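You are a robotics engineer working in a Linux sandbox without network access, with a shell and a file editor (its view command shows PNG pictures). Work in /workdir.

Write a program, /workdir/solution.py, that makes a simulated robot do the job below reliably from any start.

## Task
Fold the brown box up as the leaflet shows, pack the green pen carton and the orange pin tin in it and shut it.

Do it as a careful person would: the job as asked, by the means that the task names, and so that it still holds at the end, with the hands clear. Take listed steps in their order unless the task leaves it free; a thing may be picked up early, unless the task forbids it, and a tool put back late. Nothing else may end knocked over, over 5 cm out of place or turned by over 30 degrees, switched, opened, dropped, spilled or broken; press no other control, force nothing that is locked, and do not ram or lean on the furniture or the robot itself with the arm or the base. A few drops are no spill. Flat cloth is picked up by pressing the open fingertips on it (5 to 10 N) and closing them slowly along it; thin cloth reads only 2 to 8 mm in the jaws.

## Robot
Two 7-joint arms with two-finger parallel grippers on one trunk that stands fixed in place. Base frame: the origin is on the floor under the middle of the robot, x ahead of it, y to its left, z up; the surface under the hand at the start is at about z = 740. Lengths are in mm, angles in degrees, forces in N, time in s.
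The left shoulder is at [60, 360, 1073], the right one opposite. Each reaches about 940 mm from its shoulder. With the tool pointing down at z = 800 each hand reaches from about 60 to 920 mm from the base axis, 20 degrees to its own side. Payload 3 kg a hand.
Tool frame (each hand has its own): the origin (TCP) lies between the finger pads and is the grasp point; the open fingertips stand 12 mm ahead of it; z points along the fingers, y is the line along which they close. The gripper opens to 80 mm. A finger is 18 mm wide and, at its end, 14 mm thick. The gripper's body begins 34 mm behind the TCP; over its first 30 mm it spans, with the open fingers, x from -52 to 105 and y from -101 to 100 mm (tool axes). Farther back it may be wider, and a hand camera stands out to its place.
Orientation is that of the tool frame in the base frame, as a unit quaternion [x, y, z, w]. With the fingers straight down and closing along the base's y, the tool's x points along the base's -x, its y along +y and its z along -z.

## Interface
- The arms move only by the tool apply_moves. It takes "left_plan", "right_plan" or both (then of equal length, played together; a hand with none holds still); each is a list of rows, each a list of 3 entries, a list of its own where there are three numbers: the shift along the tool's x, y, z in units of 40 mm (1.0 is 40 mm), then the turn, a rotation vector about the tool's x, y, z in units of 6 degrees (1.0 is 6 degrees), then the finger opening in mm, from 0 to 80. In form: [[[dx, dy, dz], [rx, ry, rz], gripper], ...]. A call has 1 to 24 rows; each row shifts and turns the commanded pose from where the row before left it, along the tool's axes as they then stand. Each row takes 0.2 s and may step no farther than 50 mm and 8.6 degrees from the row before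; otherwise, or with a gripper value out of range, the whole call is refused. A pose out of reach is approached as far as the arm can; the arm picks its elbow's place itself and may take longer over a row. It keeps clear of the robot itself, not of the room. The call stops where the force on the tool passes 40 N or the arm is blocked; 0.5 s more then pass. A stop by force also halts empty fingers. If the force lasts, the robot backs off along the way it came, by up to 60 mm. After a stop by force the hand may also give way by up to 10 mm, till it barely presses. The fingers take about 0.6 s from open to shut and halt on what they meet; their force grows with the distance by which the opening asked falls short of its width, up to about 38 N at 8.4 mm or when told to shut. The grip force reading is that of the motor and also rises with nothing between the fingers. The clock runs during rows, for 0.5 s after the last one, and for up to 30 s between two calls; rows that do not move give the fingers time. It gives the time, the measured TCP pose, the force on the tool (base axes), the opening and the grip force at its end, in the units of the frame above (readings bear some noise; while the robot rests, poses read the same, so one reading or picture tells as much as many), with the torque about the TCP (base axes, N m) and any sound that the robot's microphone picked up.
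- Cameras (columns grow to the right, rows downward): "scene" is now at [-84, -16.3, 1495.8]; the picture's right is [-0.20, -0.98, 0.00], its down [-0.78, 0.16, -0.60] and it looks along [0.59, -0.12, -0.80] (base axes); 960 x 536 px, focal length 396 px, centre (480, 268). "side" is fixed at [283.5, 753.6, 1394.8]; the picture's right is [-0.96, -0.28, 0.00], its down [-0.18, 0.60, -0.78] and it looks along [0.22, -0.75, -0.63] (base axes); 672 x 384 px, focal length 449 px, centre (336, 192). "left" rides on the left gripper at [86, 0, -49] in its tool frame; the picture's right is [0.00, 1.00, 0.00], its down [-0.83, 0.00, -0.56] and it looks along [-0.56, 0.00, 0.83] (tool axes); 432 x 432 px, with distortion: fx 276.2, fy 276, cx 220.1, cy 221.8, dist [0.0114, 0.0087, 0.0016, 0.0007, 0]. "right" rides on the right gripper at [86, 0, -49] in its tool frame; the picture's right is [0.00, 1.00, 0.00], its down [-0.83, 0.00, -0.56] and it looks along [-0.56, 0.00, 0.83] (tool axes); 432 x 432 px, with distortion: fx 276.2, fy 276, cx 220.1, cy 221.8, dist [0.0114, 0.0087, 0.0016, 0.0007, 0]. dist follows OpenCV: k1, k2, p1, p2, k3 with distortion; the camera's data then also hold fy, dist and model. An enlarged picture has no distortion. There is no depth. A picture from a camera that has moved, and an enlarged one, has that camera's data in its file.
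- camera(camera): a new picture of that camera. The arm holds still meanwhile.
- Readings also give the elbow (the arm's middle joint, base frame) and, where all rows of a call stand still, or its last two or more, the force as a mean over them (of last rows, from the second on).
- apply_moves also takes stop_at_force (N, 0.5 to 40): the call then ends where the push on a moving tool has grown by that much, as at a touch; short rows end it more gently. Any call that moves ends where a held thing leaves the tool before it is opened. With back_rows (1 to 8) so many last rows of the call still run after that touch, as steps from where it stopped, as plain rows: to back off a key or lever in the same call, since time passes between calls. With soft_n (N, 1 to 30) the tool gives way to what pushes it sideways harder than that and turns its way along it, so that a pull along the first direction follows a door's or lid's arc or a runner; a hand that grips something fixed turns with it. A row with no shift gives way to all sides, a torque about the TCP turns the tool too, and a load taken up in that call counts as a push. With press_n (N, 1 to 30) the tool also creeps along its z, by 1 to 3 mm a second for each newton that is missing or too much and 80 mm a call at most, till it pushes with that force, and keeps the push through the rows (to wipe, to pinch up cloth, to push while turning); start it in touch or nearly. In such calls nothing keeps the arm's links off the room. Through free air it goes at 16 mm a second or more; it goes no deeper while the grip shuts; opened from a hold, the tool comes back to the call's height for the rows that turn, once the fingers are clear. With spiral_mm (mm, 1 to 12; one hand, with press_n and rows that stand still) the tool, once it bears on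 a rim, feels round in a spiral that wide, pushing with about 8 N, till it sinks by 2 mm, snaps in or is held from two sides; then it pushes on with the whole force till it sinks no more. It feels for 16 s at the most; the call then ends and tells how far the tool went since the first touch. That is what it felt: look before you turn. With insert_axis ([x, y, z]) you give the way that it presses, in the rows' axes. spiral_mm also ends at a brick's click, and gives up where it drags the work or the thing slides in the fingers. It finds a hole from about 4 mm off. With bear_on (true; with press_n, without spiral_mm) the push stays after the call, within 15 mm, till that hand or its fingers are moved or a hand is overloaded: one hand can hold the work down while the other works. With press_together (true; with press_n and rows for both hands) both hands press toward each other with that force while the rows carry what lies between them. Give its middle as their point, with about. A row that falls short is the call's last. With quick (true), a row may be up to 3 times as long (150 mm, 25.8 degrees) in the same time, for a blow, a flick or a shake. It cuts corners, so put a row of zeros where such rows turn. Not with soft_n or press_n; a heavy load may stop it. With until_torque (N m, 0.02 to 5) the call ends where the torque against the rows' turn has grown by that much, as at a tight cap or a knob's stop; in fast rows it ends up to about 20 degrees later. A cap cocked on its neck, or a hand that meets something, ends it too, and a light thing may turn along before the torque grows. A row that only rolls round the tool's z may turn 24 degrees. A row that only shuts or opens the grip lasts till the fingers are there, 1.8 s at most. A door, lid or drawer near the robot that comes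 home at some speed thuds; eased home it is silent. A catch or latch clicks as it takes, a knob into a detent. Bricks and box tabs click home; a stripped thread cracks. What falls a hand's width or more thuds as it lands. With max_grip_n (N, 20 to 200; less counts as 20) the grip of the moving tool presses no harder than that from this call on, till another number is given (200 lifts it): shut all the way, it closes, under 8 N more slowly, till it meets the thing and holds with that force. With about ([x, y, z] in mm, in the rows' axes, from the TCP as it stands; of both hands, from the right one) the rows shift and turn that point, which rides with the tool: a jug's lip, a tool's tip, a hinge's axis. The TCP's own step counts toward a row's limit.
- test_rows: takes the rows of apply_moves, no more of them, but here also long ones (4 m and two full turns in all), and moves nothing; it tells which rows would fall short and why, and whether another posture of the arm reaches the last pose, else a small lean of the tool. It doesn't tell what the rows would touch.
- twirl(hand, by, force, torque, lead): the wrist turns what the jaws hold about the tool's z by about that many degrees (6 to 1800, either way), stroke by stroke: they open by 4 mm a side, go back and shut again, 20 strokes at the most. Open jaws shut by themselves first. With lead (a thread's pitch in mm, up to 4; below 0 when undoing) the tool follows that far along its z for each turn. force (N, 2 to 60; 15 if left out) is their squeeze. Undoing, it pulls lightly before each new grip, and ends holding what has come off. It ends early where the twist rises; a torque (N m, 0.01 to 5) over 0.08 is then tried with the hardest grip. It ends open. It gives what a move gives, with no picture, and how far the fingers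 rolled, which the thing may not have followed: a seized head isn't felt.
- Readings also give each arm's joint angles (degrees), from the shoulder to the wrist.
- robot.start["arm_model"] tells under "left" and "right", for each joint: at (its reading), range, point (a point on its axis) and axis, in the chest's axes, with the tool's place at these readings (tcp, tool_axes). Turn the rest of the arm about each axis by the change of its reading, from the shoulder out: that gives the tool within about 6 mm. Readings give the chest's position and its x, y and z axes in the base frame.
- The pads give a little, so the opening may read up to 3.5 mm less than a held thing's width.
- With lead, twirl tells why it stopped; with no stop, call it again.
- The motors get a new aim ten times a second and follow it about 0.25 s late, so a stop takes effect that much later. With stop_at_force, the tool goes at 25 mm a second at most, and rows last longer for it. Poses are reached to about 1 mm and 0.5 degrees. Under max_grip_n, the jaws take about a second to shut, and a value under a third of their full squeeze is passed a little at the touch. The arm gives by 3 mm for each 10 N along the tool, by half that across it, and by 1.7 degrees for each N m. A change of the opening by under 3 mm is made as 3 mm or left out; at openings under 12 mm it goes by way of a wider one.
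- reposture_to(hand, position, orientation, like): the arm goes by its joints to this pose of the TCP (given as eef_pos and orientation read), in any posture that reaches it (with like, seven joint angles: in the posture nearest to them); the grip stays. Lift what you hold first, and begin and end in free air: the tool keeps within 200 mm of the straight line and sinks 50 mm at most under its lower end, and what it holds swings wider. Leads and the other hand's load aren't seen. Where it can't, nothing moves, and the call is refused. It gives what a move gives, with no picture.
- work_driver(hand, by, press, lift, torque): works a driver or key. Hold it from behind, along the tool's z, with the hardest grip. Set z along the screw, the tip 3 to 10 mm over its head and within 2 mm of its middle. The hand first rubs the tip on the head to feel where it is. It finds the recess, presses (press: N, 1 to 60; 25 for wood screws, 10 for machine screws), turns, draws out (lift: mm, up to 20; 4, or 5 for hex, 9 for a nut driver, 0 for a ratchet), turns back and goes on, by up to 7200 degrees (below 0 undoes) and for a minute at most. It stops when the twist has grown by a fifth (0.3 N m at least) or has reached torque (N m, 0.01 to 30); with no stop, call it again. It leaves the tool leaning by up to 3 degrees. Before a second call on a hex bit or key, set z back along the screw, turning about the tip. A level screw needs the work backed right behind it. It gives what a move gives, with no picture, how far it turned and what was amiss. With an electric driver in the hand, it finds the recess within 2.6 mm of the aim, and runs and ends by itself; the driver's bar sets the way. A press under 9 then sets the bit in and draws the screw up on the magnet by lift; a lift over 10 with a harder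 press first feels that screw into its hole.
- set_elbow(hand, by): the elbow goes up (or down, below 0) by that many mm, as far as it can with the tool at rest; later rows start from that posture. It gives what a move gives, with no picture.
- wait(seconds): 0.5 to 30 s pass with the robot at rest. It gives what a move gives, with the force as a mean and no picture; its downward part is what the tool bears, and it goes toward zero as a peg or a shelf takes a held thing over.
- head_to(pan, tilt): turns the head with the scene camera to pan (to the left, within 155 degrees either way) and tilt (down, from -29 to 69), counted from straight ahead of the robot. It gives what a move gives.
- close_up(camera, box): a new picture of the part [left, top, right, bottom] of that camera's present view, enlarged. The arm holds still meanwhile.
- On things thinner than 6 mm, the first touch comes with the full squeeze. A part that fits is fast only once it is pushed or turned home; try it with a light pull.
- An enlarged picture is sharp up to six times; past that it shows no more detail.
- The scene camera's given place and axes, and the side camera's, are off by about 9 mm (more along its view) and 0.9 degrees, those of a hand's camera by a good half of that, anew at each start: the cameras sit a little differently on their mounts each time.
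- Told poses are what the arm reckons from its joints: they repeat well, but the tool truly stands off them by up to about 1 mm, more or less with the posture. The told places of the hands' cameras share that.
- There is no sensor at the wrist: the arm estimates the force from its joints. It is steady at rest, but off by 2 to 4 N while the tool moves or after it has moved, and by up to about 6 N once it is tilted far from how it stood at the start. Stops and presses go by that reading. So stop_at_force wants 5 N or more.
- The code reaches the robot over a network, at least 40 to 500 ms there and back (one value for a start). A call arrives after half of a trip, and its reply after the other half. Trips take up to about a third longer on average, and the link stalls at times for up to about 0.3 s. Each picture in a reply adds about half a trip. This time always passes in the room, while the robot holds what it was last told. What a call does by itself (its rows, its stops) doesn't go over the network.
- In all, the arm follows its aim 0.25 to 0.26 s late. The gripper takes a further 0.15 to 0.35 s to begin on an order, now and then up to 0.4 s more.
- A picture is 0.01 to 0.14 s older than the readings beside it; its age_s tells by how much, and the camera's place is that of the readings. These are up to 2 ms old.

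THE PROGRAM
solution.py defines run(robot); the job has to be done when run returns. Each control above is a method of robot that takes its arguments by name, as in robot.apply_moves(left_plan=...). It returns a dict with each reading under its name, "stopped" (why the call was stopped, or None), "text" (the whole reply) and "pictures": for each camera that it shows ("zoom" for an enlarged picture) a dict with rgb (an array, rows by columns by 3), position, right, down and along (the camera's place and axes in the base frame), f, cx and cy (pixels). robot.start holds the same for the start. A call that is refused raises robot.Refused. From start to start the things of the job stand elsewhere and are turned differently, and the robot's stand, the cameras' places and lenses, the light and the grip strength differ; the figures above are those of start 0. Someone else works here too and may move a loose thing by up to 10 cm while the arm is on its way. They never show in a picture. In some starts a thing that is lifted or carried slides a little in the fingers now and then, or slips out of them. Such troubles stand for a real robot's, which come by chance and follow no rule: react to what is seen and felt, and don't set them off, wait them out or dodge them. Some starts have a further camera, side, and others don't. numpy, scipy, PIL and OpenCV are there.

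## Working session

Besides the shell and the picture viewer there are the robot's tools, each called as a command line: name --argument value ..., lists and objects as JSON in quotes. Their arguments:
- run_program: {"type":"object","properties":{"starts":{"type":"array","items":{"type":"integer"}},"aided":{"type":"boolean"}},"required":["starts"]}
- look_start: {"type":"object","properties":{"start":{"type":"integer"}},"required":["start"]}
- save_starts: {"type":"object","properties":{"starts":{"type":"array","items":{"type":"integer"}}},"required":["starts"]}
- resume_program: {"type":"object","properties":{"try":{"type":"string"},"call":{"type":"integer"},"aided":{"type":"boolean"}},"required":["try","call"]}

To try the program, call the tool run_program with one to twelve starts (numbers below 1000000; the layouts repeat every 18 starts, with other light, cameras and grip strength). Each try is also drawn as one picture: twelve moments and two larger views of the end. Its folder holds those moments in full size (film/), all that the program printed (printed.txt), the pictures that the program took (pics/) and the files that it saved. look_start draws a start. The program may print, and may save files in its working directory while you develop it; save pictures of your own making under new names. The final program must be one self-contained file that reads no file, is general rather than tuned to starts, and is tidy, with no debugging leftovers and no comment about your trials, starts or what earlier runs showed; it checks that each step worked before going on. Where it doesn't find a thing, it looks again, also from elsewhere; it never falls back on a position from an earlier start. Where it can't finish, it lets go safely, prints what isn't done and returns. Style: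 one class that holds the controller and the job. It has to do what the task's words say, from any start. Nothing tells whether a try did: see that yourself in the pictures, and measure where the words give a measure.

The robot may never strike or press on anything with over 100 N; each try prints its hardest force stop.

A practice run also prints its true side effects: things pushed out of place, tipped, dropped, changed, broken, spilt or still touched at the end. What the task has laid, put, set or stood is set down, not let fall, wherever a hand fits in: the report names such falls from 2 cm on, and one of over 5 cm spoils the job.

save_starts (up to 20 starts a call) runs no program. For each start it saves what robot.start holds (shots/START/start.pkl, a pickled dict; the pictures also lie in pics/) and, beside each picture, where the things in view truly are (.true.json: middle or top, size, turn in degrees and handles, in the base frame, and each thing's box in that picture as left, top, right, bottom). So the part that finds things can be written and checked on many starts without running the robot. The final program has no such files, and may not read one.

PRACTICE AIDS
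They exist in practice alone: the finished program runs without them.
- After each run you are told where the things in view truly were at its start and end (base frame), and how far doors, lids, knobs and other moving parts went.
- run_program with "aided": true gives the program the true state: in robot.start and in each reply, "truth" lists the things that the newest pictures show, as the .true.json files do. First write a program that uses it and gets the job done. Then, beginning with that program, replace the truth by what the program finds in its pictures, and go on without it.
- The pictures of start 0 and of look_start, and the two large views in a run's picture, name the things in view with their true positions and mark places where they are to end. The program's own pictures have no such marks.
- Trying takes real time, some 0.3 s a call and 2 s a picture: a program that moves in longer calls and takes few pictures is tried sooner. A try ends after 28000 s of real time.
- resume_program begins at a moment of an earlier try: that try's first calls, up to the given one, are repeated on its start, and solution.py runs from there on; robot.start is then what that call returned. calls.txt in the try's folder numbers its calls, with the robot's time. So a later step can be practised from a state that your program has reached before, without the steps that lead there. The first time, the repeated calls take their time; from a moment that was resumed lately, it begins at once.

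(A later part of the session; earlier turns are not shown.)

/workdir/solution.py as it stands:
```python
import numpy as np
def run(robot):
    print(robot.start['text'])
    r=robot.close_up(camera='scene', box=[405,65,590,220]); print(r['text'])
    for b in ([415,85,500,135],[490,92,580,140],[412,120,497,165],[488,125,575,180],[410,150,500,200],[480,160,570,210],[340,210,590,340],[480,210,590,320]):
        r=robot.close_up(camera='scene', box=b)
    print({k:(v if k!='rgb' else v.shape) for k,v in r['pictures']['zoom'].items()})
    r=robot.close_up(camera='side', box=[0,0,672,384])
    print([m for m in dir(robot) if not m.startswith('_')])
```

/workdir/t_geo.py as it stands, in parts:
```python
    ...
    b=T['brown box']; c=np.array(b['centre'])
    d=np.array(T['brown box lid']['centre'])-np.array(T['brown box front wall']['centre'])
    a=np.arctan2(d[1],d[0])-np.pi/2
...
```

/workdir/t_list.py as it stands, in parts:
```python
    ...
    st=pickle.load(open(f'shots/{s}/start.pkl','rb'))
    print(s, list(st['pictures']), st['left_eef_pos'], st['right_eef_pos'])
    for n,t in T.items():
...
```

```bash
cd /workdir; sed -i "s/d=np.array(T\['brown box lid'\]\['centre'\])-np.array(T\['brown box front wall'\]\['centre'\])/d=np.array(T['brown box lid']['centre'])-c/" t_geo.py; python3 t_geo.py
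```

```text
0 -14.1 [('green ', array([-105., -289.,    9.]), -22), ('orange', array([  49., -245.,    9.]), 9)]
1 1.1 [('green ', array([ 155., -240.,    9.]), 40), ('orange', array([ 273., -235.,    9.]), -11), ('box le', array([376., 152., 133.]), -83)]
2 -18.3 [('green ', array([ -44., -287.,    9.]), -40), ('orange', array([ 123., -254.,    9.]), 40)]
3 1.9 [('green ', array([  74., -176.,   12.]), 15), ('orange', array([  84., -268.,    9.]), 85), ('box le', array([436., 119., 133.]), -79)]
4 -16.6 [('green ', array([  64., -332.,    9.]), -13), ('orange', array([ 176., -228.,    9.]), -19), ('box le', array([306.,  50., 133.]), -76)]
5 8.4 [('green ', array([ -41., -302.,    9.]), -38), ('orange', array([ 148., -275.,    9.]), -78)]
6 23.4 [('green ', array([ -66., -148.,   12.]), -13), ('orange', array([ 105., -182.,   11.]), 1)]
7 0.0 [('green ', array([ -52., -391.,    9.]), -51), ('orange', array([ -23., -278.,    9.]), -7)]
8 -23.0 [('green ', array([  84., -344.,    9.]), -55), ('orange', array([ 315., -223.,    9.]), 39)]
9 0.3 [('green ', array([ -40., -317.,    9.]), -70), ('orange', array([ 121., -320.,    9.]), -53), ('box le', array([448., -82., 133.]), -81)]
10 -17.4 [('green ', array([  95., -283.,    9.]), -81), ('orange', array([ 179., -236.,    9.]), 76)]
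11 6.5 [('green ', array([ -45., -280.,    9.]), -15), ('orange', array([ 125., -207.,    9.]), 55), ('box le', array([301.,  45., 133.]), 83)]
12 -10.8 [('green ', array([  38., -309.,    9.]), 35), ('orange', array([ 222., -197.,    9.]), -30), ('box le', array([304., 143., 133.]), 86)]
13 -17.5 [('green ', array([ 159., -215.,    9.]), 42), ('orange', array([ 309., -215.,    9.]), -23), ('box le', array([305., 259., 133.]), -54)]
14 -12.7 [('green ', array([ -36., -193.,   12.]), 1), ('orange', array([ 177., -185.,    9.]), -33)]
15 -20.3 [('green ', array([  62., -186.,   12.]), 82), ('orange', array([ 220., -114.,    9.]), 38), ('box le', array([412., 165., 133.]), -82)]
16 -8.4 [('green ', array([ 109., -241.,    9.]), 4), ('orange', array([ 223., -172.,    9.]), -83), ('box le', array([354., 118., 133.]), -86)]
17 -13.0 [('green ', array([  29., -322.,    9.]), -65), ('orange', array([ 223., -185.,    9.]), -88)]
brown box back wall {'centre': [0.1, 109.2, 1.4], 'pivot': [0.1, 81.5, 1.4], 'axis': [1.0, -0.0, 0.0]} 18
brown box front wall {'centre': [0.0, -109.3, 1.4], 'pivot': [-0.0, -81.7, 1.6], 'axis': [-1.0, 0.0, 0.0]} 15
brown box inner wall {'centre': [-0.1, -170.6, 1.4], 'pivot': [0.1, -143.4, 1.4], 'h': [-0.1, -189.9, 1.4], 'axis': [-1.0, 0.0, 0.0]} 15
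brown box inside {'top': [0.1, 1.7, 3.0]} 0
brown box left back ear {'centre': [-119.0, 107.5, 1.4], 'pivot': [-119.8, 78.2, 1.4], 'h': [-108.2, 130.1, 1.4], 'axis': [1.0, -0.0, 0.0]} 14
brown box left front ear {'centre': [-119.1, -107.6, 1.5], 'pivot': [-119.8, -78.3, 1.6], 'h': [-108.2, -130.1, 1.5], 'axis': [-1.0, -0.0, 0.0]} 10
brown box left lid wing {'centre': [-108.1, 216.8, 1.4], 'pivot': [-87.0, 213.4, 1.4], 'h': [-126.0, 229.8, 1.4], 'axis': [0.0, 1.0, 0.0]} 13
brown box left side {'centre': [-119.0, 0.0, 1.5], 'pivot': [-91.4, 0.2, 1.5], 'axis': [-0.0, 1.0, 0.0]} 11
brown box lid {'centre': [0.0, 213.3, 1.4], 'pivot': [0.1, 136.6, 1.0], 'axis': [1.0, -0.0, 0.0]} 18
brown box lid flap {'centre': [0.1, 312.6, 1.0], 'pivot': [-0.1, 289.5, 1.3], 'h': [0.1, 328.5, 1.0], 'axis': [1.0, -0.0, 0.0]} 12
brown box right back ear {'centre': [119.1, 107.5, 1.4], 'pivot': [119.9, 78.1, 1.4], 'h': [114.8, 130.2, 1.4], 'axis': [1.0, -0.0, 0.0]} 18
brown box right front ear {'centre': [119.1, -107.7, 1.6], 'pivot': [119.8, -78.3, 1.6], 'h': [114.8, -130.4, 1.6], 'axis': [-1.0, 0.0, 0.0]} 16
brown box right lid wing {'centre': [108.3, 216.6, 1.3], 'pivot': [87.1, 213.2, 1.3], 'h': [126.1, 229.6, 1.3], 'axis': [0.0, -1.0, 0.0]} 14
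brown box right side {'centre': [119.2, 0.1, 1.5], 'pivot': [91.7, 0.0, 1.5], 'axis': [-0.0, -1.0, 0.0]} 17
brown box wall top {'centre': [-0.1, -140.2, 1.4], 'pivot': [-0.1, -136.6, 1.4], 'axis': [-1.0, 0.0, 0.0]} 16
```

```bash
cd /workdir; cat > t_rect.py <<'E'
import json,numpy as np,cv2
cam=json.load(open('runs/002_start6/pics/008_zoom.json')); im=cv2.imread('runs/002_start6/pics/008_zoom.png')
a=np.radians(23.3); c=np.array([535,147,743.])
S=3
Y,X=np.meshgrid(np.arange(360,-240,-1/S),np.arange(180,-180,-1/S))
P=np.stack([c[0]+np.cos(a)*X-np.sin(a)*Y,c[1]+np.sin(a)*X+np.cos(a)*Y,0*X+c[2]],-1)-cam['position']
z=P@cam['along'];u=P@cam['right']/z*cam['f']+cam['cx'];v=P@cam['down']/z*cam['f']+cam['cy']
o=cv2.remap(im,u.astype('f4'),v.astype('f4'),cv2.INTER_CUBIC)
for y in range(-240,360,20):
    cv2.line(o,((360-y)*S,0),((360-y)*S,12),(255,255,255));cv2.putText(o,str(y),((360-y)*S-12,25),0,.4,(255,255,255))
for x in range(-180,180,20):
    cv2.line(o,(0,(180-x)*S),(12,(180-x)*S),(255,255,255));cv2.putText(o,str(x),(14,(180-x)*S+4),0,.4,(255,255,255))
cv2.imwrite('m0.png',o)
E
python3 t_rect.py
```

```text
(no output)
```

View /workdir/m0.png

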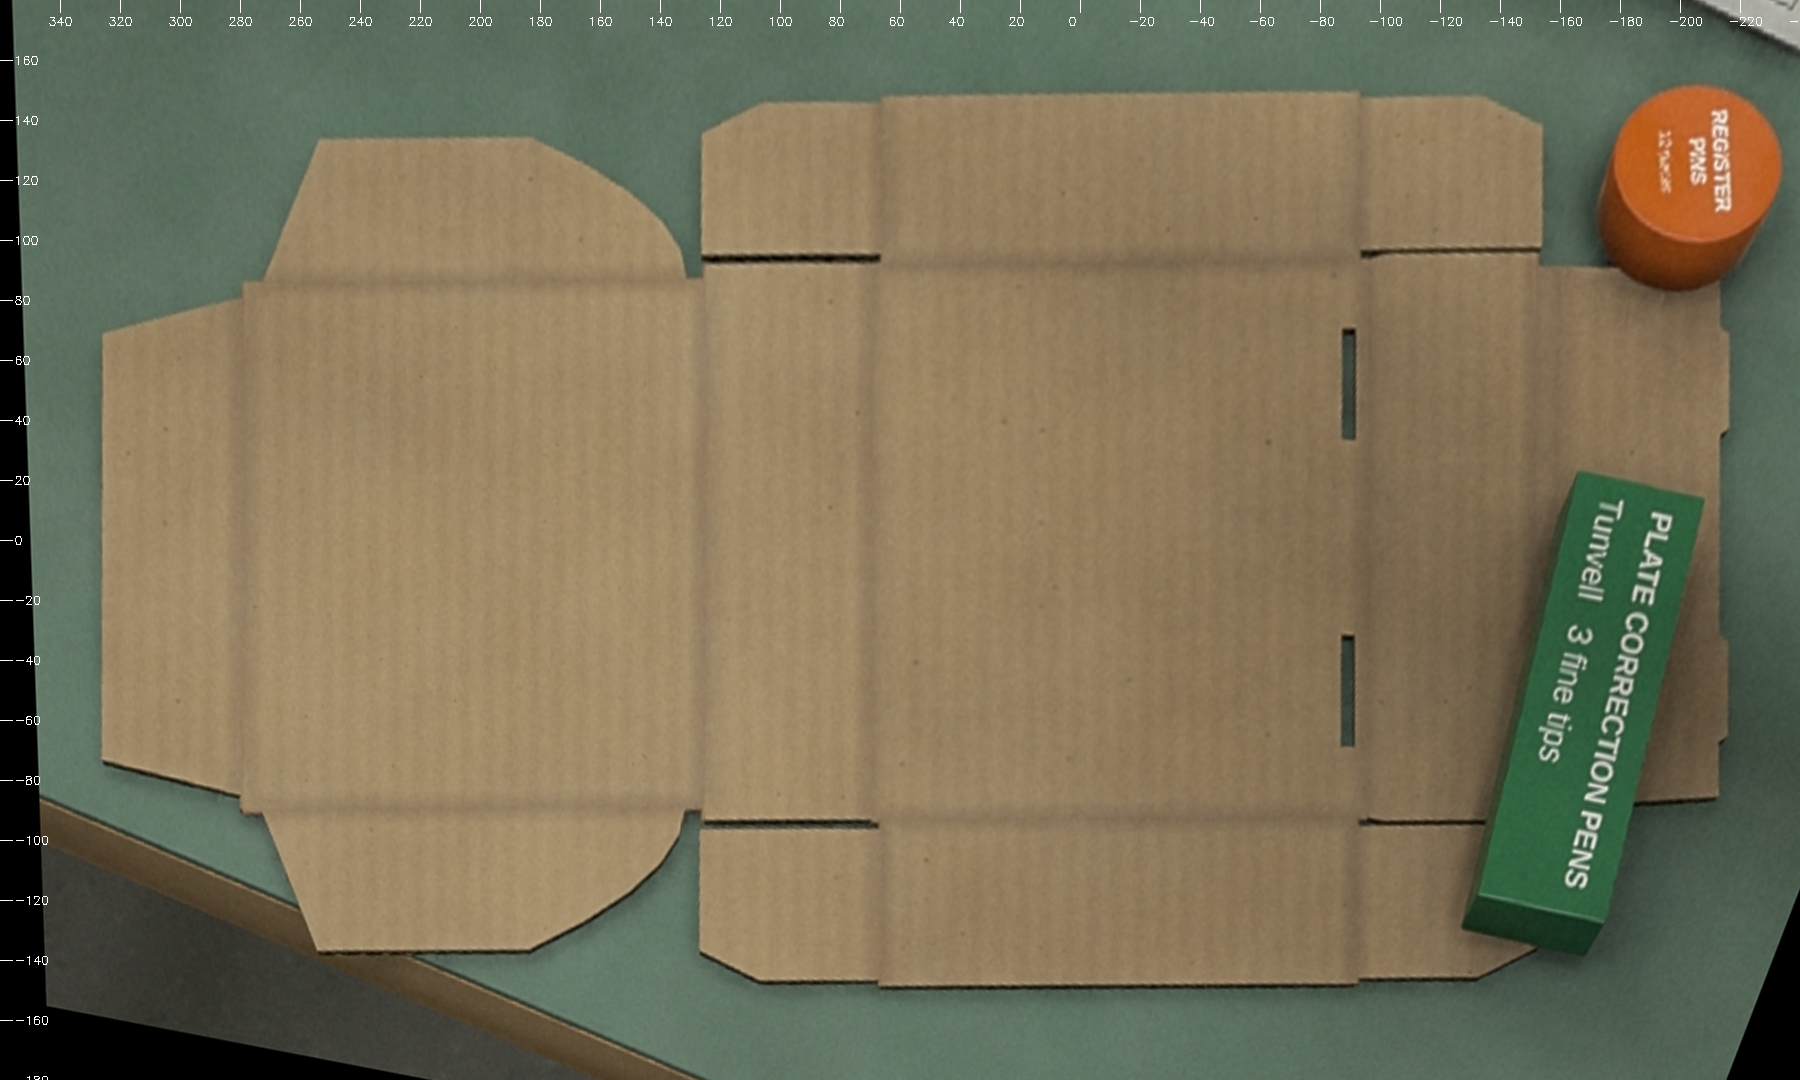

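```bash
cd /workdir; python3 -c "
import importlib
for m in ['mujoco','matplotlib','scipy','cv2','numba','torch','trimesh','numpy']:
    try: print(m, importlib.import_module(m).__version__)
    except Exception as e: print(m,'no')
"; which gcc g++ cc
mkdir -p dev; cat > dev/lib0.py <<'E'
import numpy as np, time, pickle
from scipy.spatial.transform import Rotation as Rot
np.set_printoptions(precision=1, suppress=True, linewidth=200)
def rot(axis, deg):
    return Rot.from_rotvec(np.radians(deg)*np.asarray(axis,float)/np.linalg.norm(axis)).as_matrix()
EX,EY,EZ=np.eye(3)
DOWN=np.diag([-1.,1,-1])
def pose(p,R):
    T=np.eye(4);T[:3,:3]=R;T[:3,3]=p;return T
def between(A,B,s):
    w=Rot.from_matrix(A[:3,:3].T@B[:3,:3]).as_rotvec()
    return pose(A[:3,3]*(1-s)+B[:3,3]*s, A[:3,:3]@Rot.from_rotvec(w*s).as_matrix())
def gap(A,B):
    return np.linalg.norm(A[:3,3]-B[:3,3]), np.degrees(Rot.from_matrix(A[:3,:3].T@B[:3,:3]).magnitude())
HANDS=('left','right')
class Dev:
    def __init__(s,robot):
        s.robot=robot; s.r=robot.start; s.T={}; s.n=0
        s.cmd={h:s.at(h) for h in HANDS}; s.grip={h:float(np.clip(round(s.r[h+'_opening']),0,80)) for h in HANDS}
        s.note(s.r)
    def at(s,h): return pose(s.r[h+'_eef_pos'],Rot.from_quat(s.r[h+'_orientation']).as_matrix())
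    def note(s,r):
        s.fresh=set()
        for t in r.get('truth',[]) or []:
            s.T[t['name'].replace('brown box ','')]=t; s.fresh.add(t['name'].replace('brown box ',''))
    def call(s,name,**k):
        r=getattr(s.robot,name)(**k); s.n+=1
        if 'left_eef_pos' in r: s.r=r
        s.note(r); return r
    def frame(s):
        b=s.T['brown box']; a=b['yaw']
        return pose([b['centre'][0],b['centre'][1],740],rot(EZ,a))
    def show(s,tag=''):
        b=s.T['brown box']
        print('#%d t=%.1f'%(s.n,s.r['t']),tag,'box',b['centre'],b['yaw'],b['tilt'],{k:t['now'] for k,t in s.T.items() if 'now' in t and abs(t['now'])>0.5 and k in s.fresh})
    def hand(s,h,B=None):
        T=s.at(h); f=np.array(s.r[h+'_contact_force']); c=s.cmd[h]
        if B is not None: T=np.linalg.inv(B)@T; f=B[:3,:3].T@f; c=np.linalg.inv(B)@c
        print('    ',h,'at',T[:3,3],'cmd',c[:3,3],'ang %.1f'%gap(T,c)[1],'F',f,'open',s.r[h+'_opening'],s.r[h+'_gripper_force'],'stop',s.r['stopped'])
    def go(s,left=None,right=None,grip=None,step=30,turn=7,hold=0,**k):
        """each of left/right: a pose or a list of poses"""
        P={h:(p if isinstance(p,list) else [p]) for h,p in(('left',left),('right',right)) if p is not None}
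        if grip:
            s.grip.update(grip)
            for h in grip: P.setdefault(h,[s.cmd[h]])
        m=max(len(p) for p in P.values())
        cur={h:s.cmd[h] for h in P}; seq={h:[] for h in P}
        for i in range(m):
            tg={h:P[h][min(i,len(P[h])-1)] for h in P}
            n=max(max(int(np.ceil(max(d/step,a/turn)-1e-6)),1) for d,a in(gap(cur[h],tg[h]) for h in P))
            for h in P:
                seq[h]+=[between(cur[h],tg[h],(j+1)/n) for j in range(n)]; cur[h]=tg[h]
        for h in P: seq[h]+=[cur[h]]*hold
        N=len(seq[next(iter(P))])
        for i in range(0,N,24):
            plans={}
            for h in P:
                rows=[];c=s.cmd[h]
                for T in seq[h][i:i+24]:
                    D=np.linalg.inv(c)@T
                    rows.append([(D[:3,3]/40).tolist(),(Rot.from_matrix(D[:3,:3]).as_rotvec(degrees=True)/6).tolist(),float(s.grip[h])]); c=T
                plans[h+'_plan']=rows; s.cmd[h]=c
            r=s.call('apply_moves',**plans,**k)
            if r['stopped']:
                for h in P: s.cmd[h]=s.at(h)
                return r
        return r
    def zoom(s,cam,p,half=120):
        c=s.call('camera',camera=cam)['pictures'][cam] if cam in HANDS else s.robot.start['pictures'][cam]
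        d=np.asarray(p)-c['position'];z=d@c['along'];u=d@c['right']/z*c['f']+c['cx'];v=d@c['down']/z*c['f']+c['cy'];w=half/z*c['f']
        H,W=c['rgb'].shape[:2]
        return s.call('close_up',camera=cam,box=[int(max(0,u-w)),int(max(0,v-w*H/W)),int(min(W,u+w)),int(min(H,v+w*H/W))])
E
cat > dev/e1.py <<'E'
def run(robot):
    s=Dev(robot); B=s.frame(); s.show()
    L=lambda p,R: B@pose(p,R)
    r=s.go(left=L([0,150,200],rot(EZ,-90)@DOWN),right=L([0,-60,200],rot(EZ,90)@DOWN),grip={'left':0,'right':40})
    print(r['text']); print(r.keys(), r['pictures'].keys())
    s.hand('left',B);s.hand('right',B)
    s.call('close_up',camera='left',box=[140,280,300,432])
    s.zoom('side',s.at('right')[:3,3],130)
    s.zoom('side',s.at('left')[:3,3],130)
    s.zoom('scene',s.at('right')[:3,3],160)
    s.go(left=L([0,110,30],rot(EZ,-90)@DOWN)); s.hand('left',B)
    r=s.go(left=L([0,110,5],rot(EZ,-90)@DOWN),stop_at_force=6,step=2); s.hand('left',B); print(r['text'])
    for k in range(4):
        s.go(left=pose([0,0,-1],np.eye(3))@s.cmd['left'],hold=2); s.hand('left',B)
    s.call('wait',seconds=2); s.hand('left',B)
    s.go(left=s.cmd['left'],hold=2); s.hand('left',B)
    s.go(right=L([0,-40,60],rot(EZ,90)@DOWN)); s.hand('left',B);s.hand('right',B)
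    r=s.go(left=s.cmd['left'],hold=8,press_n=15,bear_on=True); s.hand('left',B); print(r['text'])
    for y in(0,20,40,60):
        r=s.go(right=L([0,y,40],rot(EZ,90)@DOWN),step=10); s.hand('left',B);s.hand('right',B)
        if r['stopped']: print(r['text']); break
    s.zoom('scene',s.at('right')[:3,3],200)
    s.zoom('side',s.at('right')[:3,3],200)
E
cat > mk.sh <<'E'
#!/bin/sh
cd /workdir; cat "$@" > solution.py; python3 -m py_compile solution.py
E
chmod +x mk.sh; ./mk.sh dev/lib0.py dev/e1.py
```

```text
mujoco 3.10.0
matplotlib no
scipy 1.16.1
cv2 4.12.0
numba no
torch no
trimesh no
numpy 2.3.5
which: no gcc in (/usr/local/sbin:/usr/local/bin:/usr/sbin:/usr/bin:/sbin:/bin)
which: no g++ in (/usr/local/sbin:/usr/local/bin:/usr/sbin:/usr/bin:/sbin:/bin)
which: no cc in (/usr/local/sbin:/usr/local/bin:/usr/sbin:/usr/bin:/sbin:/bin)
```

run_program --starts '[16]' --aided true

```text
start 16: the program ran to its end; ended at 25 s after 21 calls; force stops 0; side effects: sbox back is still touched; picture: runs/003_start16/film.png
truly, at the start (base frame, mm): brown box middle [478.0, 103.0, 741.0], turned -8.0 degrees; green pen carton middle [551.0, -151.0, 749.0], turned -4.0 degrees; brown box inside top [478.0, 105.0, 743.0], turned -8.0 degrees; orange pin tin middle [674.0, -100.0, 749.0], turned 89.0 degrees; brown box back wall middle [494.0, 211.0, 741.0], turned to -0.0 degrees (shut 90.0, open 0.0); brown box right back ear middle [611.0, 192.0, 741.0], turned to 0.0 degrees (shut 90.0, open 0.0); brown box right side middle [596.0, 86.0, 741.0], turned to 0.0 degrees (shut 90.0, open 0.0); brown box lid middle [509.0, 314.0, 741.0], turned to 0.0 degrees (shut 90.0, open 0.0); brown box right lid wing middle [617.0, 302.0, 741.0], turned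 to 0.0 degrees (shut 90.0, open 0.0); brown box left back ear middle [376.0, 227.0, 741.0], turned to 0.0 degrees (shut 90.0, open 0.0); brown box left side middle [360.0, 121.0, 741.0], turned to 0.0 degrees (shut 90.0, open 0.0); brown box left lid wing middle [403.0, 334.0, 741.0], turned to 0.0 degrees (shut 90.0, open 0.0); box leaflet middle [845.0, 168.0, 873.0], turned -94.0 degrees; brown box front wall middle [462.0, -5.0, 741.0], turned to -0.0 degrees (shut 90.0, open 0.0); brown box right front ear middle [580.0, -20.0, 741.0], turned to -0.0 degrees (shut 90.0, open 0.0); brown box lid flap middle [524.0, 413.0, 741.0], turned to 0.0 degrees (shut 90.0, open 0.0)
truly, at the end (base frame, mm): brown box middle [478.0, 103.0, 741.0], turned -8.0 degrees; green pen carton middle [551.0, -151.0, 749.0], turned -4.0 degrees; brown box inside top [478.0, 105.0, 743.0], turned -8.0 degrees; orange pin tin middle [674.0, -100.0, 749.0], turned 89.0 degrees; brown box back wall middle [494.0, 211.0, 741.0], turned to 0.0 degrees (shut 90.0, open 0.0); brown box lid middle [509.0, 314.0, 742.0], turned to 0.1 degrees (shut 90.0, open 0.0); brown box front wall middle [462.0, -5.0, 742.0], turned to -0.0 degrees (shut 90.0, open 0.0); brown box left back ear middle [376.0, 227.0, 741.0], turned to 0.0 degrees (shut 90.0, open 0.0); brown box right back ear middle [612.0, 192.0, 741.0], turned to 0.0 degrees (shut 90.0, open 0.0); brown box left side middle [360.0, 121.0, 741.0], turned to 0.0 degrees (shut 90.0, open 0.0); brown box right side middle [596.0, 86.0, 741.0], turned to 0.0 degrees (shut 90.0, open 0.0); brown box wall top middle [458.0, -35.0, 742.0], turned to -0.0 degrees (shut 90.0, open 0.0); brown box left lid wing middle [403.0, 333.0, 742.0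], turned to 0.0 degrees (shut 90.0, open 0.0); brown box right lid wing middle [617.0, 302.0, 742.0], turned to 0.0 degrees (shut 90.0, open 0.0); brown box left front ear middle [345.0, 14.0, 742.0], turned to -0.0 degrees (shut 90.0, open 0.0); brown box right front ear middle [580.0, -21.0, 742.0], turned to -0.0 degrees (shut 90.0, open 0.0)
truly, parts that move: brown box back wall turns from 90 (shut) to 0 (open) degrees: -0 at the start, -0 to -0 on the way, 0 at the end; brown box right back ear turns from 90 (shut) to 0 (open) degrees: 0 at the start, 0 to 0 on the way, 0 at the end; brown box right side turns from 90 (shut) to 0 (open) degrees: 0 at the start, 0 to 0 on the way, 0 at the end; brown box lid turns from 90 (shut) to 0 (open) degrees: 0 at the start, 0 to 0.1 on the way, 0.1 at the end; brown box right lid wing turns from 90 (shut) to 0 (open) degrees: 0 at the start, 0 to 0 on the way, 0 at the end; brown box left back ear turns from 90 (shut) to 0 (open) degrees: 0 at the start, 0 to 0 on the way, 0 at the end; brown box left side turns from 90 (shut) to 0 (open) degrees: 0 at the start, 0 to 0 on the way, 0 at the end; brown box left lid wing turns from 90 (shut) to 0 (open) degrees: 0 at the start, 0 to 0 on the way, 0 at the end
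  left at [  0.5 108.8  15.4] cmd [  0.5 108.8  12.5] ang 0.1 F [-3.6  0.5  8.1] open 0.0 31.6 stop None
     left at [  0.5 108.8  15.3] cmd [  0.5 108.8  11.5] ang 0.1 F [-4.6  0.8 10.7] open 0.0 32.3 stop None
     left at [  0.5 108.8  15.3] cmd [  0.5 108.8  11.5] ang 0.1 F [-4.4  0.6 10.6] open 0.0 31.7 stop None
     left at [  0.5 108.8  15.3] cmd [  0.5 108.8  11.5] ang 0.1 F [-4.4  0.6 10.6] open 0.0 31.5 stop None
     left at [  0.6 108.7  15.3] cmd [  0.5 108.8  11.5] ang 0.2 F [-4.9  0.  11.8] open 0.0 32.0 stop None
     right at [ -0.2 -40.   60.5] cmd [  0. -40.  60.] ang 0.2 F [-1.4  0.7  0. ] open 40.0 0.1 stop None
     left at [  0.6 108.7  15.3] cmd [  0.5 108.8  11.5] ang 0.2 F [-6.2  1.1 15.8] open 0.0 31.6 stop None
t: 20.4
left_eef_pos: [493.7, 210.6, 755.3]
left_orientation: [0.754, 0.657, 0.0, 0.001]
left_contact_force: [-6.0, 2.0, 15.8]
left_mean force: [-5.71, 1.87, 14.91]
left_still pressing with: 15
left_torque: [-0.07, 0.02, 0.1]
left_opening: 0.0
left_gripper_force: 31.6
left_joint angles: [19.0, 25.9, 0.0, 142.4, -0.2, 11.7, -78.8]
left_elbow: [260.9, 290.9, 1321.1]
right_eef_pos: [471.9, 63.1, 800.5]
right_orientation: [-0.655, 0.756, 0.0, -0.001]
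right_contact_force: [-0.8, 0.6, -0.6]
right_mean force: [-0.88, 0.64, -0.51]
right_torque: [-0.12, -0.18, 0.07]
right_opening: 40.0
right_gripper_force: 0.1
right_joint angles: [28.4, 33.5, 16.7, 117.1, -17.8, 31.8, -24.0]
right_elbow: [260.1, -225.1, 1293.0]
left joints allow a turn about the tool's z of: [180.0, -60.0]
chest position: [-0.5, 0.1, 1073.0]
chest axes: [[1.0, 0.0, 0.0004], [0.0, 1.0, 0.0001], [-0.0004, -0.0001, 1.0]]
head pan, tilt: [4.9, 51.5]
     left at [  0.7 108.8  15.3] cmd [  0.5 108.8  11.5] ang 0.2 F [-6.1  0.8 15.6] open 0.0 31.5 stop None
     right at [ 0.1 -0.7 39.8] cmd [ 0.  0. 40.] ang 0.4 F [-1.5 -1.4  0.1] open 40.0 0.1 stop None
     left at [  0.7 108.8  15.3] cmd [  0.5 108.8  11.5] ang 0.2 F [-6.2  1.1 15.8] open 0.0 32.1 stop None
     right at [-0.5  1.  40.5] cmd [ 0. 20. 40.] ang 0.3 F [-1.3 -1.7  0. ] open 40.0 0.1 stop None
     left at [  0.7 108.8  15.3] cmd [  0.5 108.8  11.5] ang 0.2 F [-6.1  1.  15.9] open 0.0 31.9 stop None
     right at [-0.5  1.  40.4] cmd [ 0. 40. 40.] ang 0.3 F [-1.4 -1.6 -0.1] open 40.0 0.0 stop None
     left at [  0.7 108.8  15.3] cmd [  0.5 108.8  11.5] ang 0.2 F [-6.1  1.1 15.7] open 0.0 31.5 stop None
     right at [-0.5  1.  40.5] cmd [ 0. 60. 40.] ang 0.3 F [-1.2 -1.6 -0.1] open 40.0 0.0 stop None
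```

```bash
cd /workdir; ls runs/*/pics | tail -40
```

```text
002_zoom.json
002_zoom.png
003_zoom.json
003_zoom.png
004_zoom.json
004_zoom.png
005_zoom.json
005_zoom.png
006_zoom.json
006_zoom.png
007_zoom.json
007_zoom.png
008_zoom.json
008_zoom.png
009_zoom.json
009_zoom.png
010_zoom.json
010_zoom.png

runs/003_start16/pics:
000_left.json
000_left.png
000_right.json
000_right.png
000_scene.json
000_scene.png
000_side.json
000_side.png
002_zoom.json
002_zoom.png
003_zoom.json
003_zoom.png
004_zoom.json
004_zoom.png
005_zoom.json
005_zoom.png
024_zoom.json
024_zoom.png
025_zoom.json
025_zoom.png
```

```bash
cd /workdir; head -75 runs/003_start16/printed.txt; python3 -c "
from PIL import Image
W=Image.new('RGB',(1920,1460))
P='runs/003_start16/pics/'
W.paste(Image.open(P+'002_zoom.png'),(0,0));W.paste(Image.open(P+'003_zoom.png'),(440,0));W.paste(Image.open(P+'004_zoom.png'),(1120,0))
W.paste(Image.open(P+'005_zoom.png'),(0,440));W.paste(Image.open(P+'024_zoom.png'),(960,440));W.paste(Image.open(P+'025_zoom.png'),(0,980))
W.save('m0.png')
"
```

```text
#0 t=0.0  box [478.0, 103.0, 741.0] -8.0 0 {}
t: 3.4
left_eef_pos: [499.1, 251.0, 939.5]
left_orientation: [0.755, 0.655, 0.0, 0.0]
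left_contact_force: [-0.1, 0.2, -0.3]
left_torque: [0.04, -0.06, -0.01]
left_opening: 0.0
left_gripper_force: 31.8
left_joint angles: [16.9, -4.1, -3.0, 145.3, -0.4, 38.8, -83.9]
left_elbow: [118.2, 347.0, 1394.0]
right_eef_pos: [468.8, 43.3, 940.1]
right_orientation: [-0.655, 0.755, -0.002, -0.001]
right_contact_force: [0.0, -0.6, 0.2]
right_torque: [0.07, -0.05, 0.15]
right_opening: 40.0
right_gripper_force: 0.0
right_joint angles: [23.0, 15.1, 22.2, 120.8, -8.2, 45.6, -31.6]
right_elbow: [191.1, -269.8, 1358.0]
left joints allow a turn about the tool's z of: [120.0, -200.0]
right joints allow a turn about the tool's z of: [160.0, -210.0]
chest position: [-0.1, 0.2, 1073.0]
chest axes: [[1.0, 0.0, 0.0], [0.0, 1.0, 0.0], [0.0, 0.0, 1.0]]
head pan, tilt: [4.9, 51.5]
dict_keys(['stopped', 'text', 't', 'left_eef_pos', 'left_orientation', 'left_contact_force', 'left_torque', 'left_opening', 'left_gripper_force', 'left_joint angles', 'left_elbow', 'right_eef_pos', 'right_orientation', 'right_contact_force', 'right_torque', 'right_opening', 'right_gripper_force', 'right_joint angles', 'right_elbow', "left joints allow a turn about the tool's z of", "right joints allow a turn about the tool's z of", 'chest position', 'chest axes', 'head pan, tilt', 'truth', 'pictures']) dict_keys([])
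     left at [  0.3 149.5 199.5] cmd [  0. 150. 200.] ang 0.1 F [-0.1  0.2 -0.3] open 0.0 31.8 stop None
     right at [ -0.8 -60.4 200.1] cmd [  0. -60. 200.] ang 0.3 F [ 0.1 -0.6  0.2] open 40.0 0.0 stop None
     left at [  0.7 108.9  30.5] cmd [  0. 110.  30.] ang 0.2 F [-1.6  0.3 -0.3] open 0.0 31.4 stop None
     left at [  0.5 108.8  15.5] cmd [  0.5 108.8  15.5] ang 0.0 F [-1.4  0.   1.3] open 0.0 32.2 stop stopped in row 10 (left hand): the force on the tool changed by as much as was asked; the commanded pose now lies on the row's line, as far along as the tool got
t: 8.2
left_eef_pos: [493.6, 210.7, 755.5]
left_orientation: [0.754, 0.657, 0.001, 0.0]
left_contact_force: [-1.4, 0.2, 1.3]
left_torque: [-0.07, -0.03, 0.12]
left_opening: 0.0
left_gripper_force: 32.2
left_joint angles: [19.1, 25.8, -0.1, 142.4, -0.1, 11.8, -78.9]
left_elbow: [260.1, 291.3, 1322.1]
right_eef_pos: [469.3, 43.8, 940.2]
right_orientation: [-0.655, 0.756, 0.0, -0.001]
right_contact_force: [-0.8, -0.7, 0.4]
right_torque: [-0.03, -0.16, 0.08]
right_opening: 40.0
right_gripper_force: 0.1
right_joint angles: [23.0, 15.2, 22.3, 120.7, -8.1, 45.6, -31.5]
right_elbow: [191.8, -270.0, 1358.0]
left joints allow a turn about the tool's z of: [180.0, -100.0]
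chest position: [-0.1, 0.2, 1073.0]
chest axes: [[1.0, 0.0, 0.0], [0.0, 1.0, 0.0], [0.0, 0.0, 1.0]]
head pan, tilt: [4.9, 51.5]
stopped in row 10 (left hand): the force on the tool changed by as much as was asked; the commanded pose now lies on the row's line, as far along as the tool got
     left at [  0.5 108.8  15.4] cmd [  0.5 108.8  14.5] ang 0.1 F [-1.7 -0.1  2.8] open 0.0 31.4 stop None
     left at [  0.5 108.8  15.4] cmd [  0.5 108.8  13.5] ang 0.1 F [-2.7  0.2  5.6] open 0.0 31.5 stop None
     left at [  0.5 108.8  15.4] cmd [  0.5 108.8  12.5] ang 0.1 F [-3.6  0.5  8.1] open 0.0 31.6 stop None
     left at [  0.5 108.8  15.3] cmd [  0.5 108.8  11.5] ang 0.1 F [-4.6  0.8 10.7] open 0.0 32.3 stop None
     left at [  0.5 108.8  15.3] cmd [  0.5 108.8  11.5] ang 0.1 F [-4.4  0.6 10.6] open 0.0 31.7 stop None
     left at [  0.5 108.8  15.3] cmd [  0.5 108.8  11.5] ang 0.1 F [-4.4  0.6 10.6] open 0.0 31.5 stop None
     left at [  0.6 108.7  15.3] cmd [  0.5 108.8  11.5] ang 0.2 F [-4.9  0.  11.8] open 0.0 32.0 stop None
     right at [ -0.2 -40.   60.5] cmd [  0. -40.  60.] ang 0.2 F [-1.4  0.7  0. ] open 40.0 0.1 stop None
     left at [  0.6 108.7  15.3] cmd [  0.5 108.8  11.5] ang 0.2 F [-6.2  1.1 15.8] open 0.0 31.6 stop None
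t: 20.4
left_eef_pos: [493.7, 210.6, 755.3]
left_orientation: [0.754, 0.657, 0.0, 0.001]
left_contact_force: [-6.0, 2.0, 15.8]
left_mean force: [-5.71, 1.87, 14.91]
left_still pressing with: 15
left_torque: [-0.07, 0.02, 0.1]
left_opening: 0.0
left_gripper_force: 31.6
left_joint angles: [19.0, 25.9, 0.0, 142.4, -0.2, 11.7, -78.8]
left_elbow: [260.9, 290.9, 1321.1]
right_eef_pos: [471.9, 63.1, 800.5]
right_orientation: [-0.655, 0.756, 0.0, -0.001]
right_contact_force: [-0.8, 0.6, -0.6]
right_mean force: [-0.88, 0.64, -0.51]
right_torque: [-0.12, -0.18, 0.07]
```

View /workdir/m0.png

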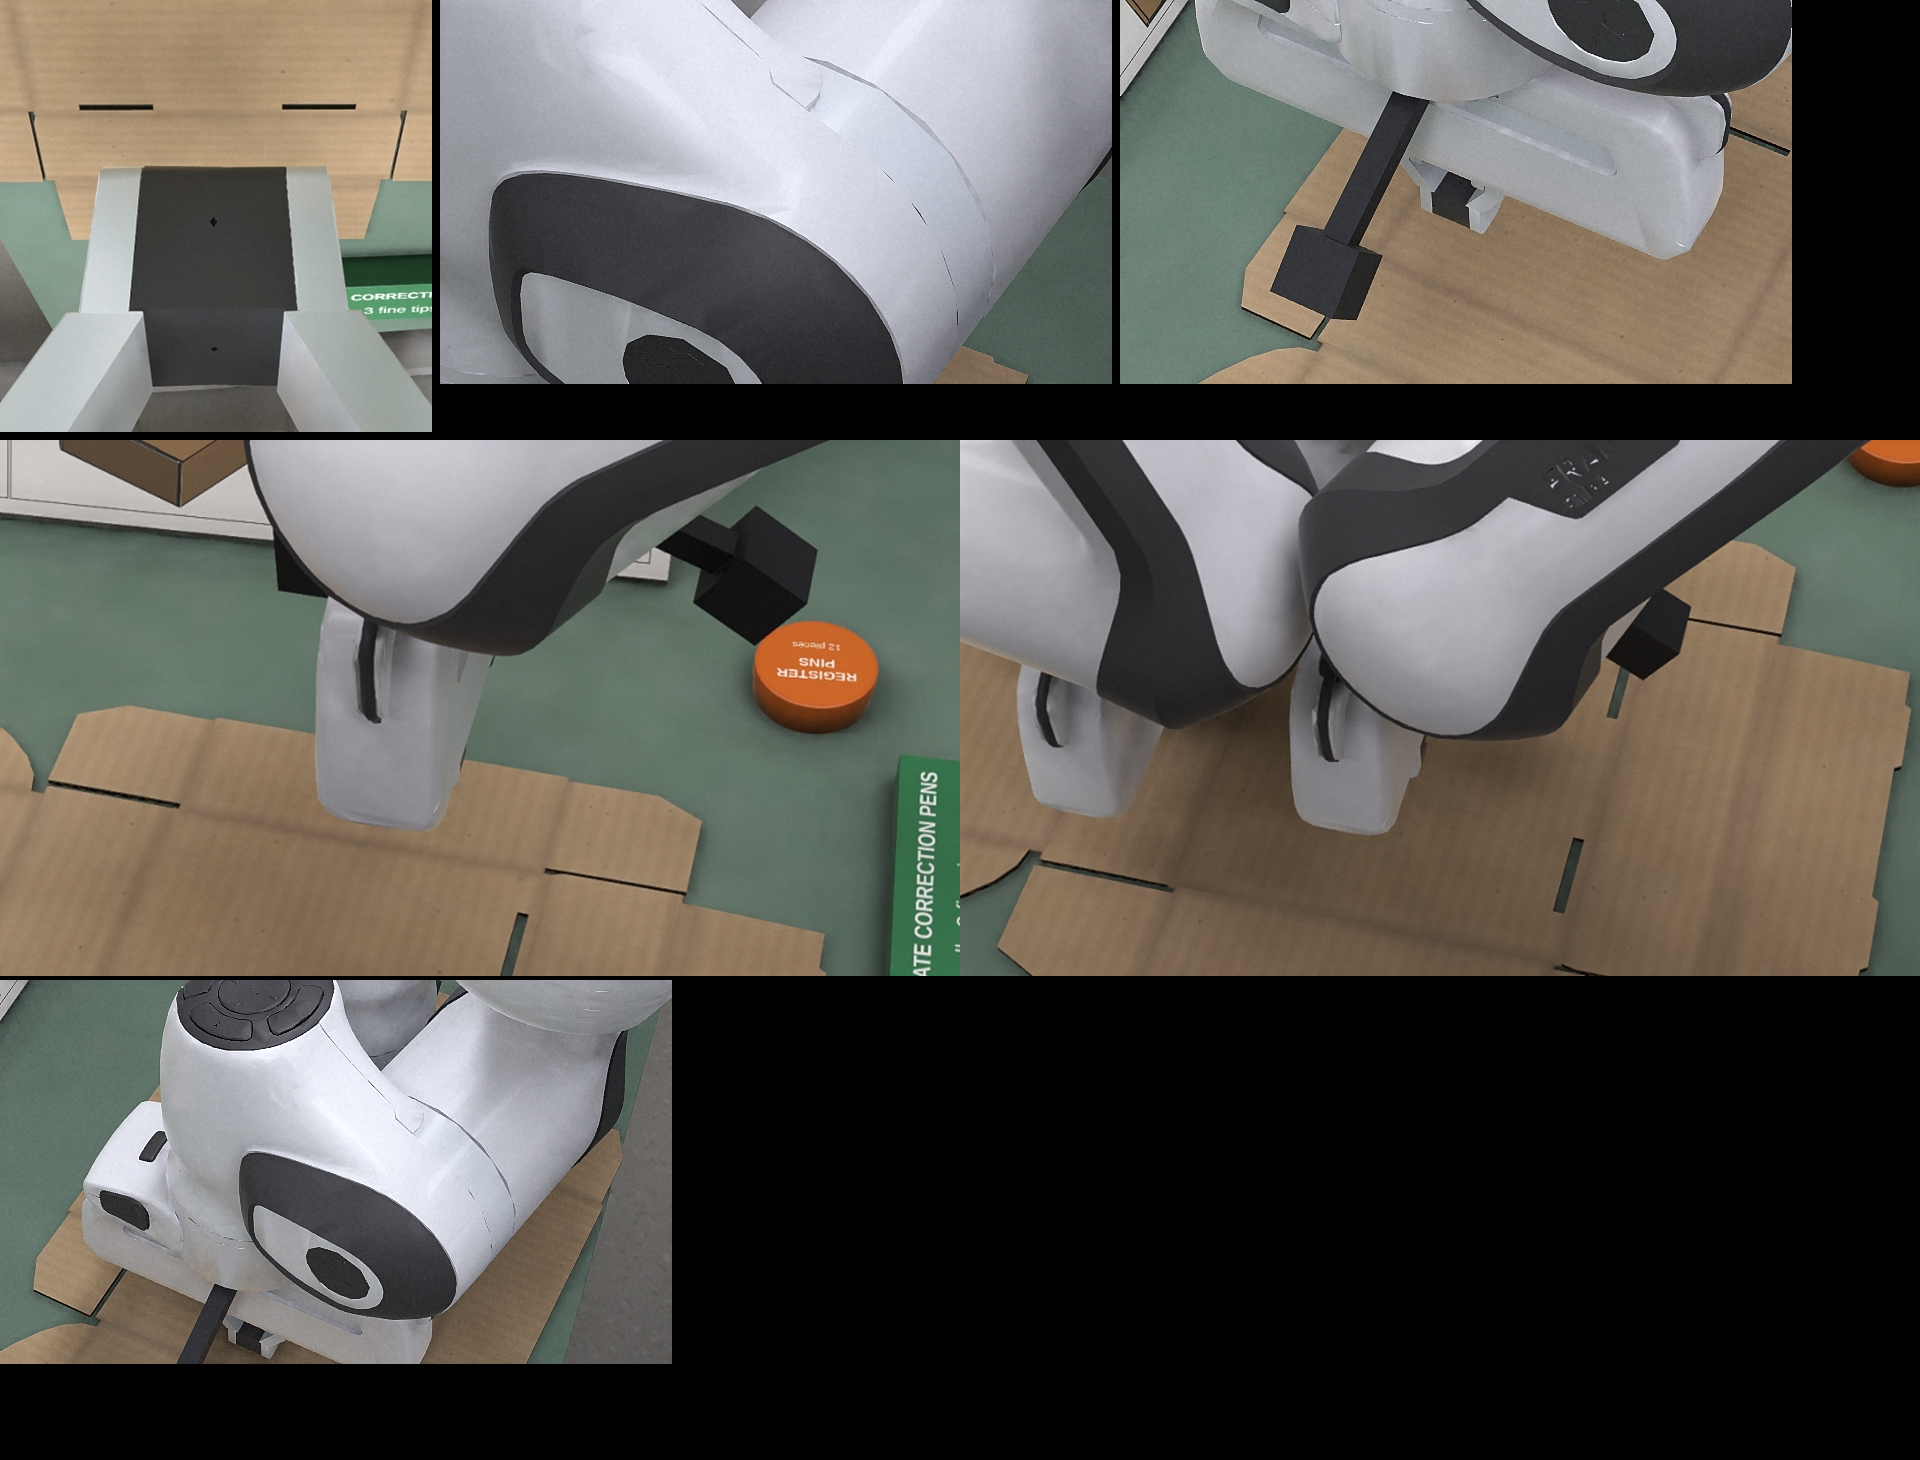

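```bash
cd /workdir; cat > dev/e2.py <<'E'
def run(robot):
    s=Dev(robot); B=s.frame(); s.show()
    L=lambda p,R: B@pose(p,R)
    RL=rot(EZ,-90)@DOWN; RR=rot(EZ,90)@DOWN
    s.go(left=L([0,130,120],RL),right=L([-165,-40,120],RR),grip={'left':60,'right':0})
    s.go(left=L([0,110,22],RL),right=L([-166,-40,20],RR))
    s.go(left=L([0,110,9.5],RL),step=3); s.hand('left',B); s.show()
    s.go(right=L([-166,-40,8],RR),stop_at_force=5,step=2); s.hand('right',B)
    z0=s.at('right')[2,3]-740
    for x in (-163,-161,-160,-159,-158,-157):
        s.go(right=L([x,-40,z0-0.5],RR),step=2); s.hand('right',B)
    s.show(); s.call('camera',camera='scene'); s.show()
    for a in (3,6,10,15,20,30,40,50,60):
        r=55.2-3.5; t=np.radians(a)
        s.go(right=L([-91.5-14-r*np.cos(t),-40,z0-0.5+r*np.sin(t)],RR),step=2); s.hand('right',B); s.show(a)
    s.go(right=L([-190,-40,70],RR),step=10); s.show('free')
    s.call('wait',seconds=3); s.show('free')
    s.call('camera',camera='scene'); s.show()
E
./mk.sh dev/lib0.py dev/e2.py
```

```text
(no output)
```

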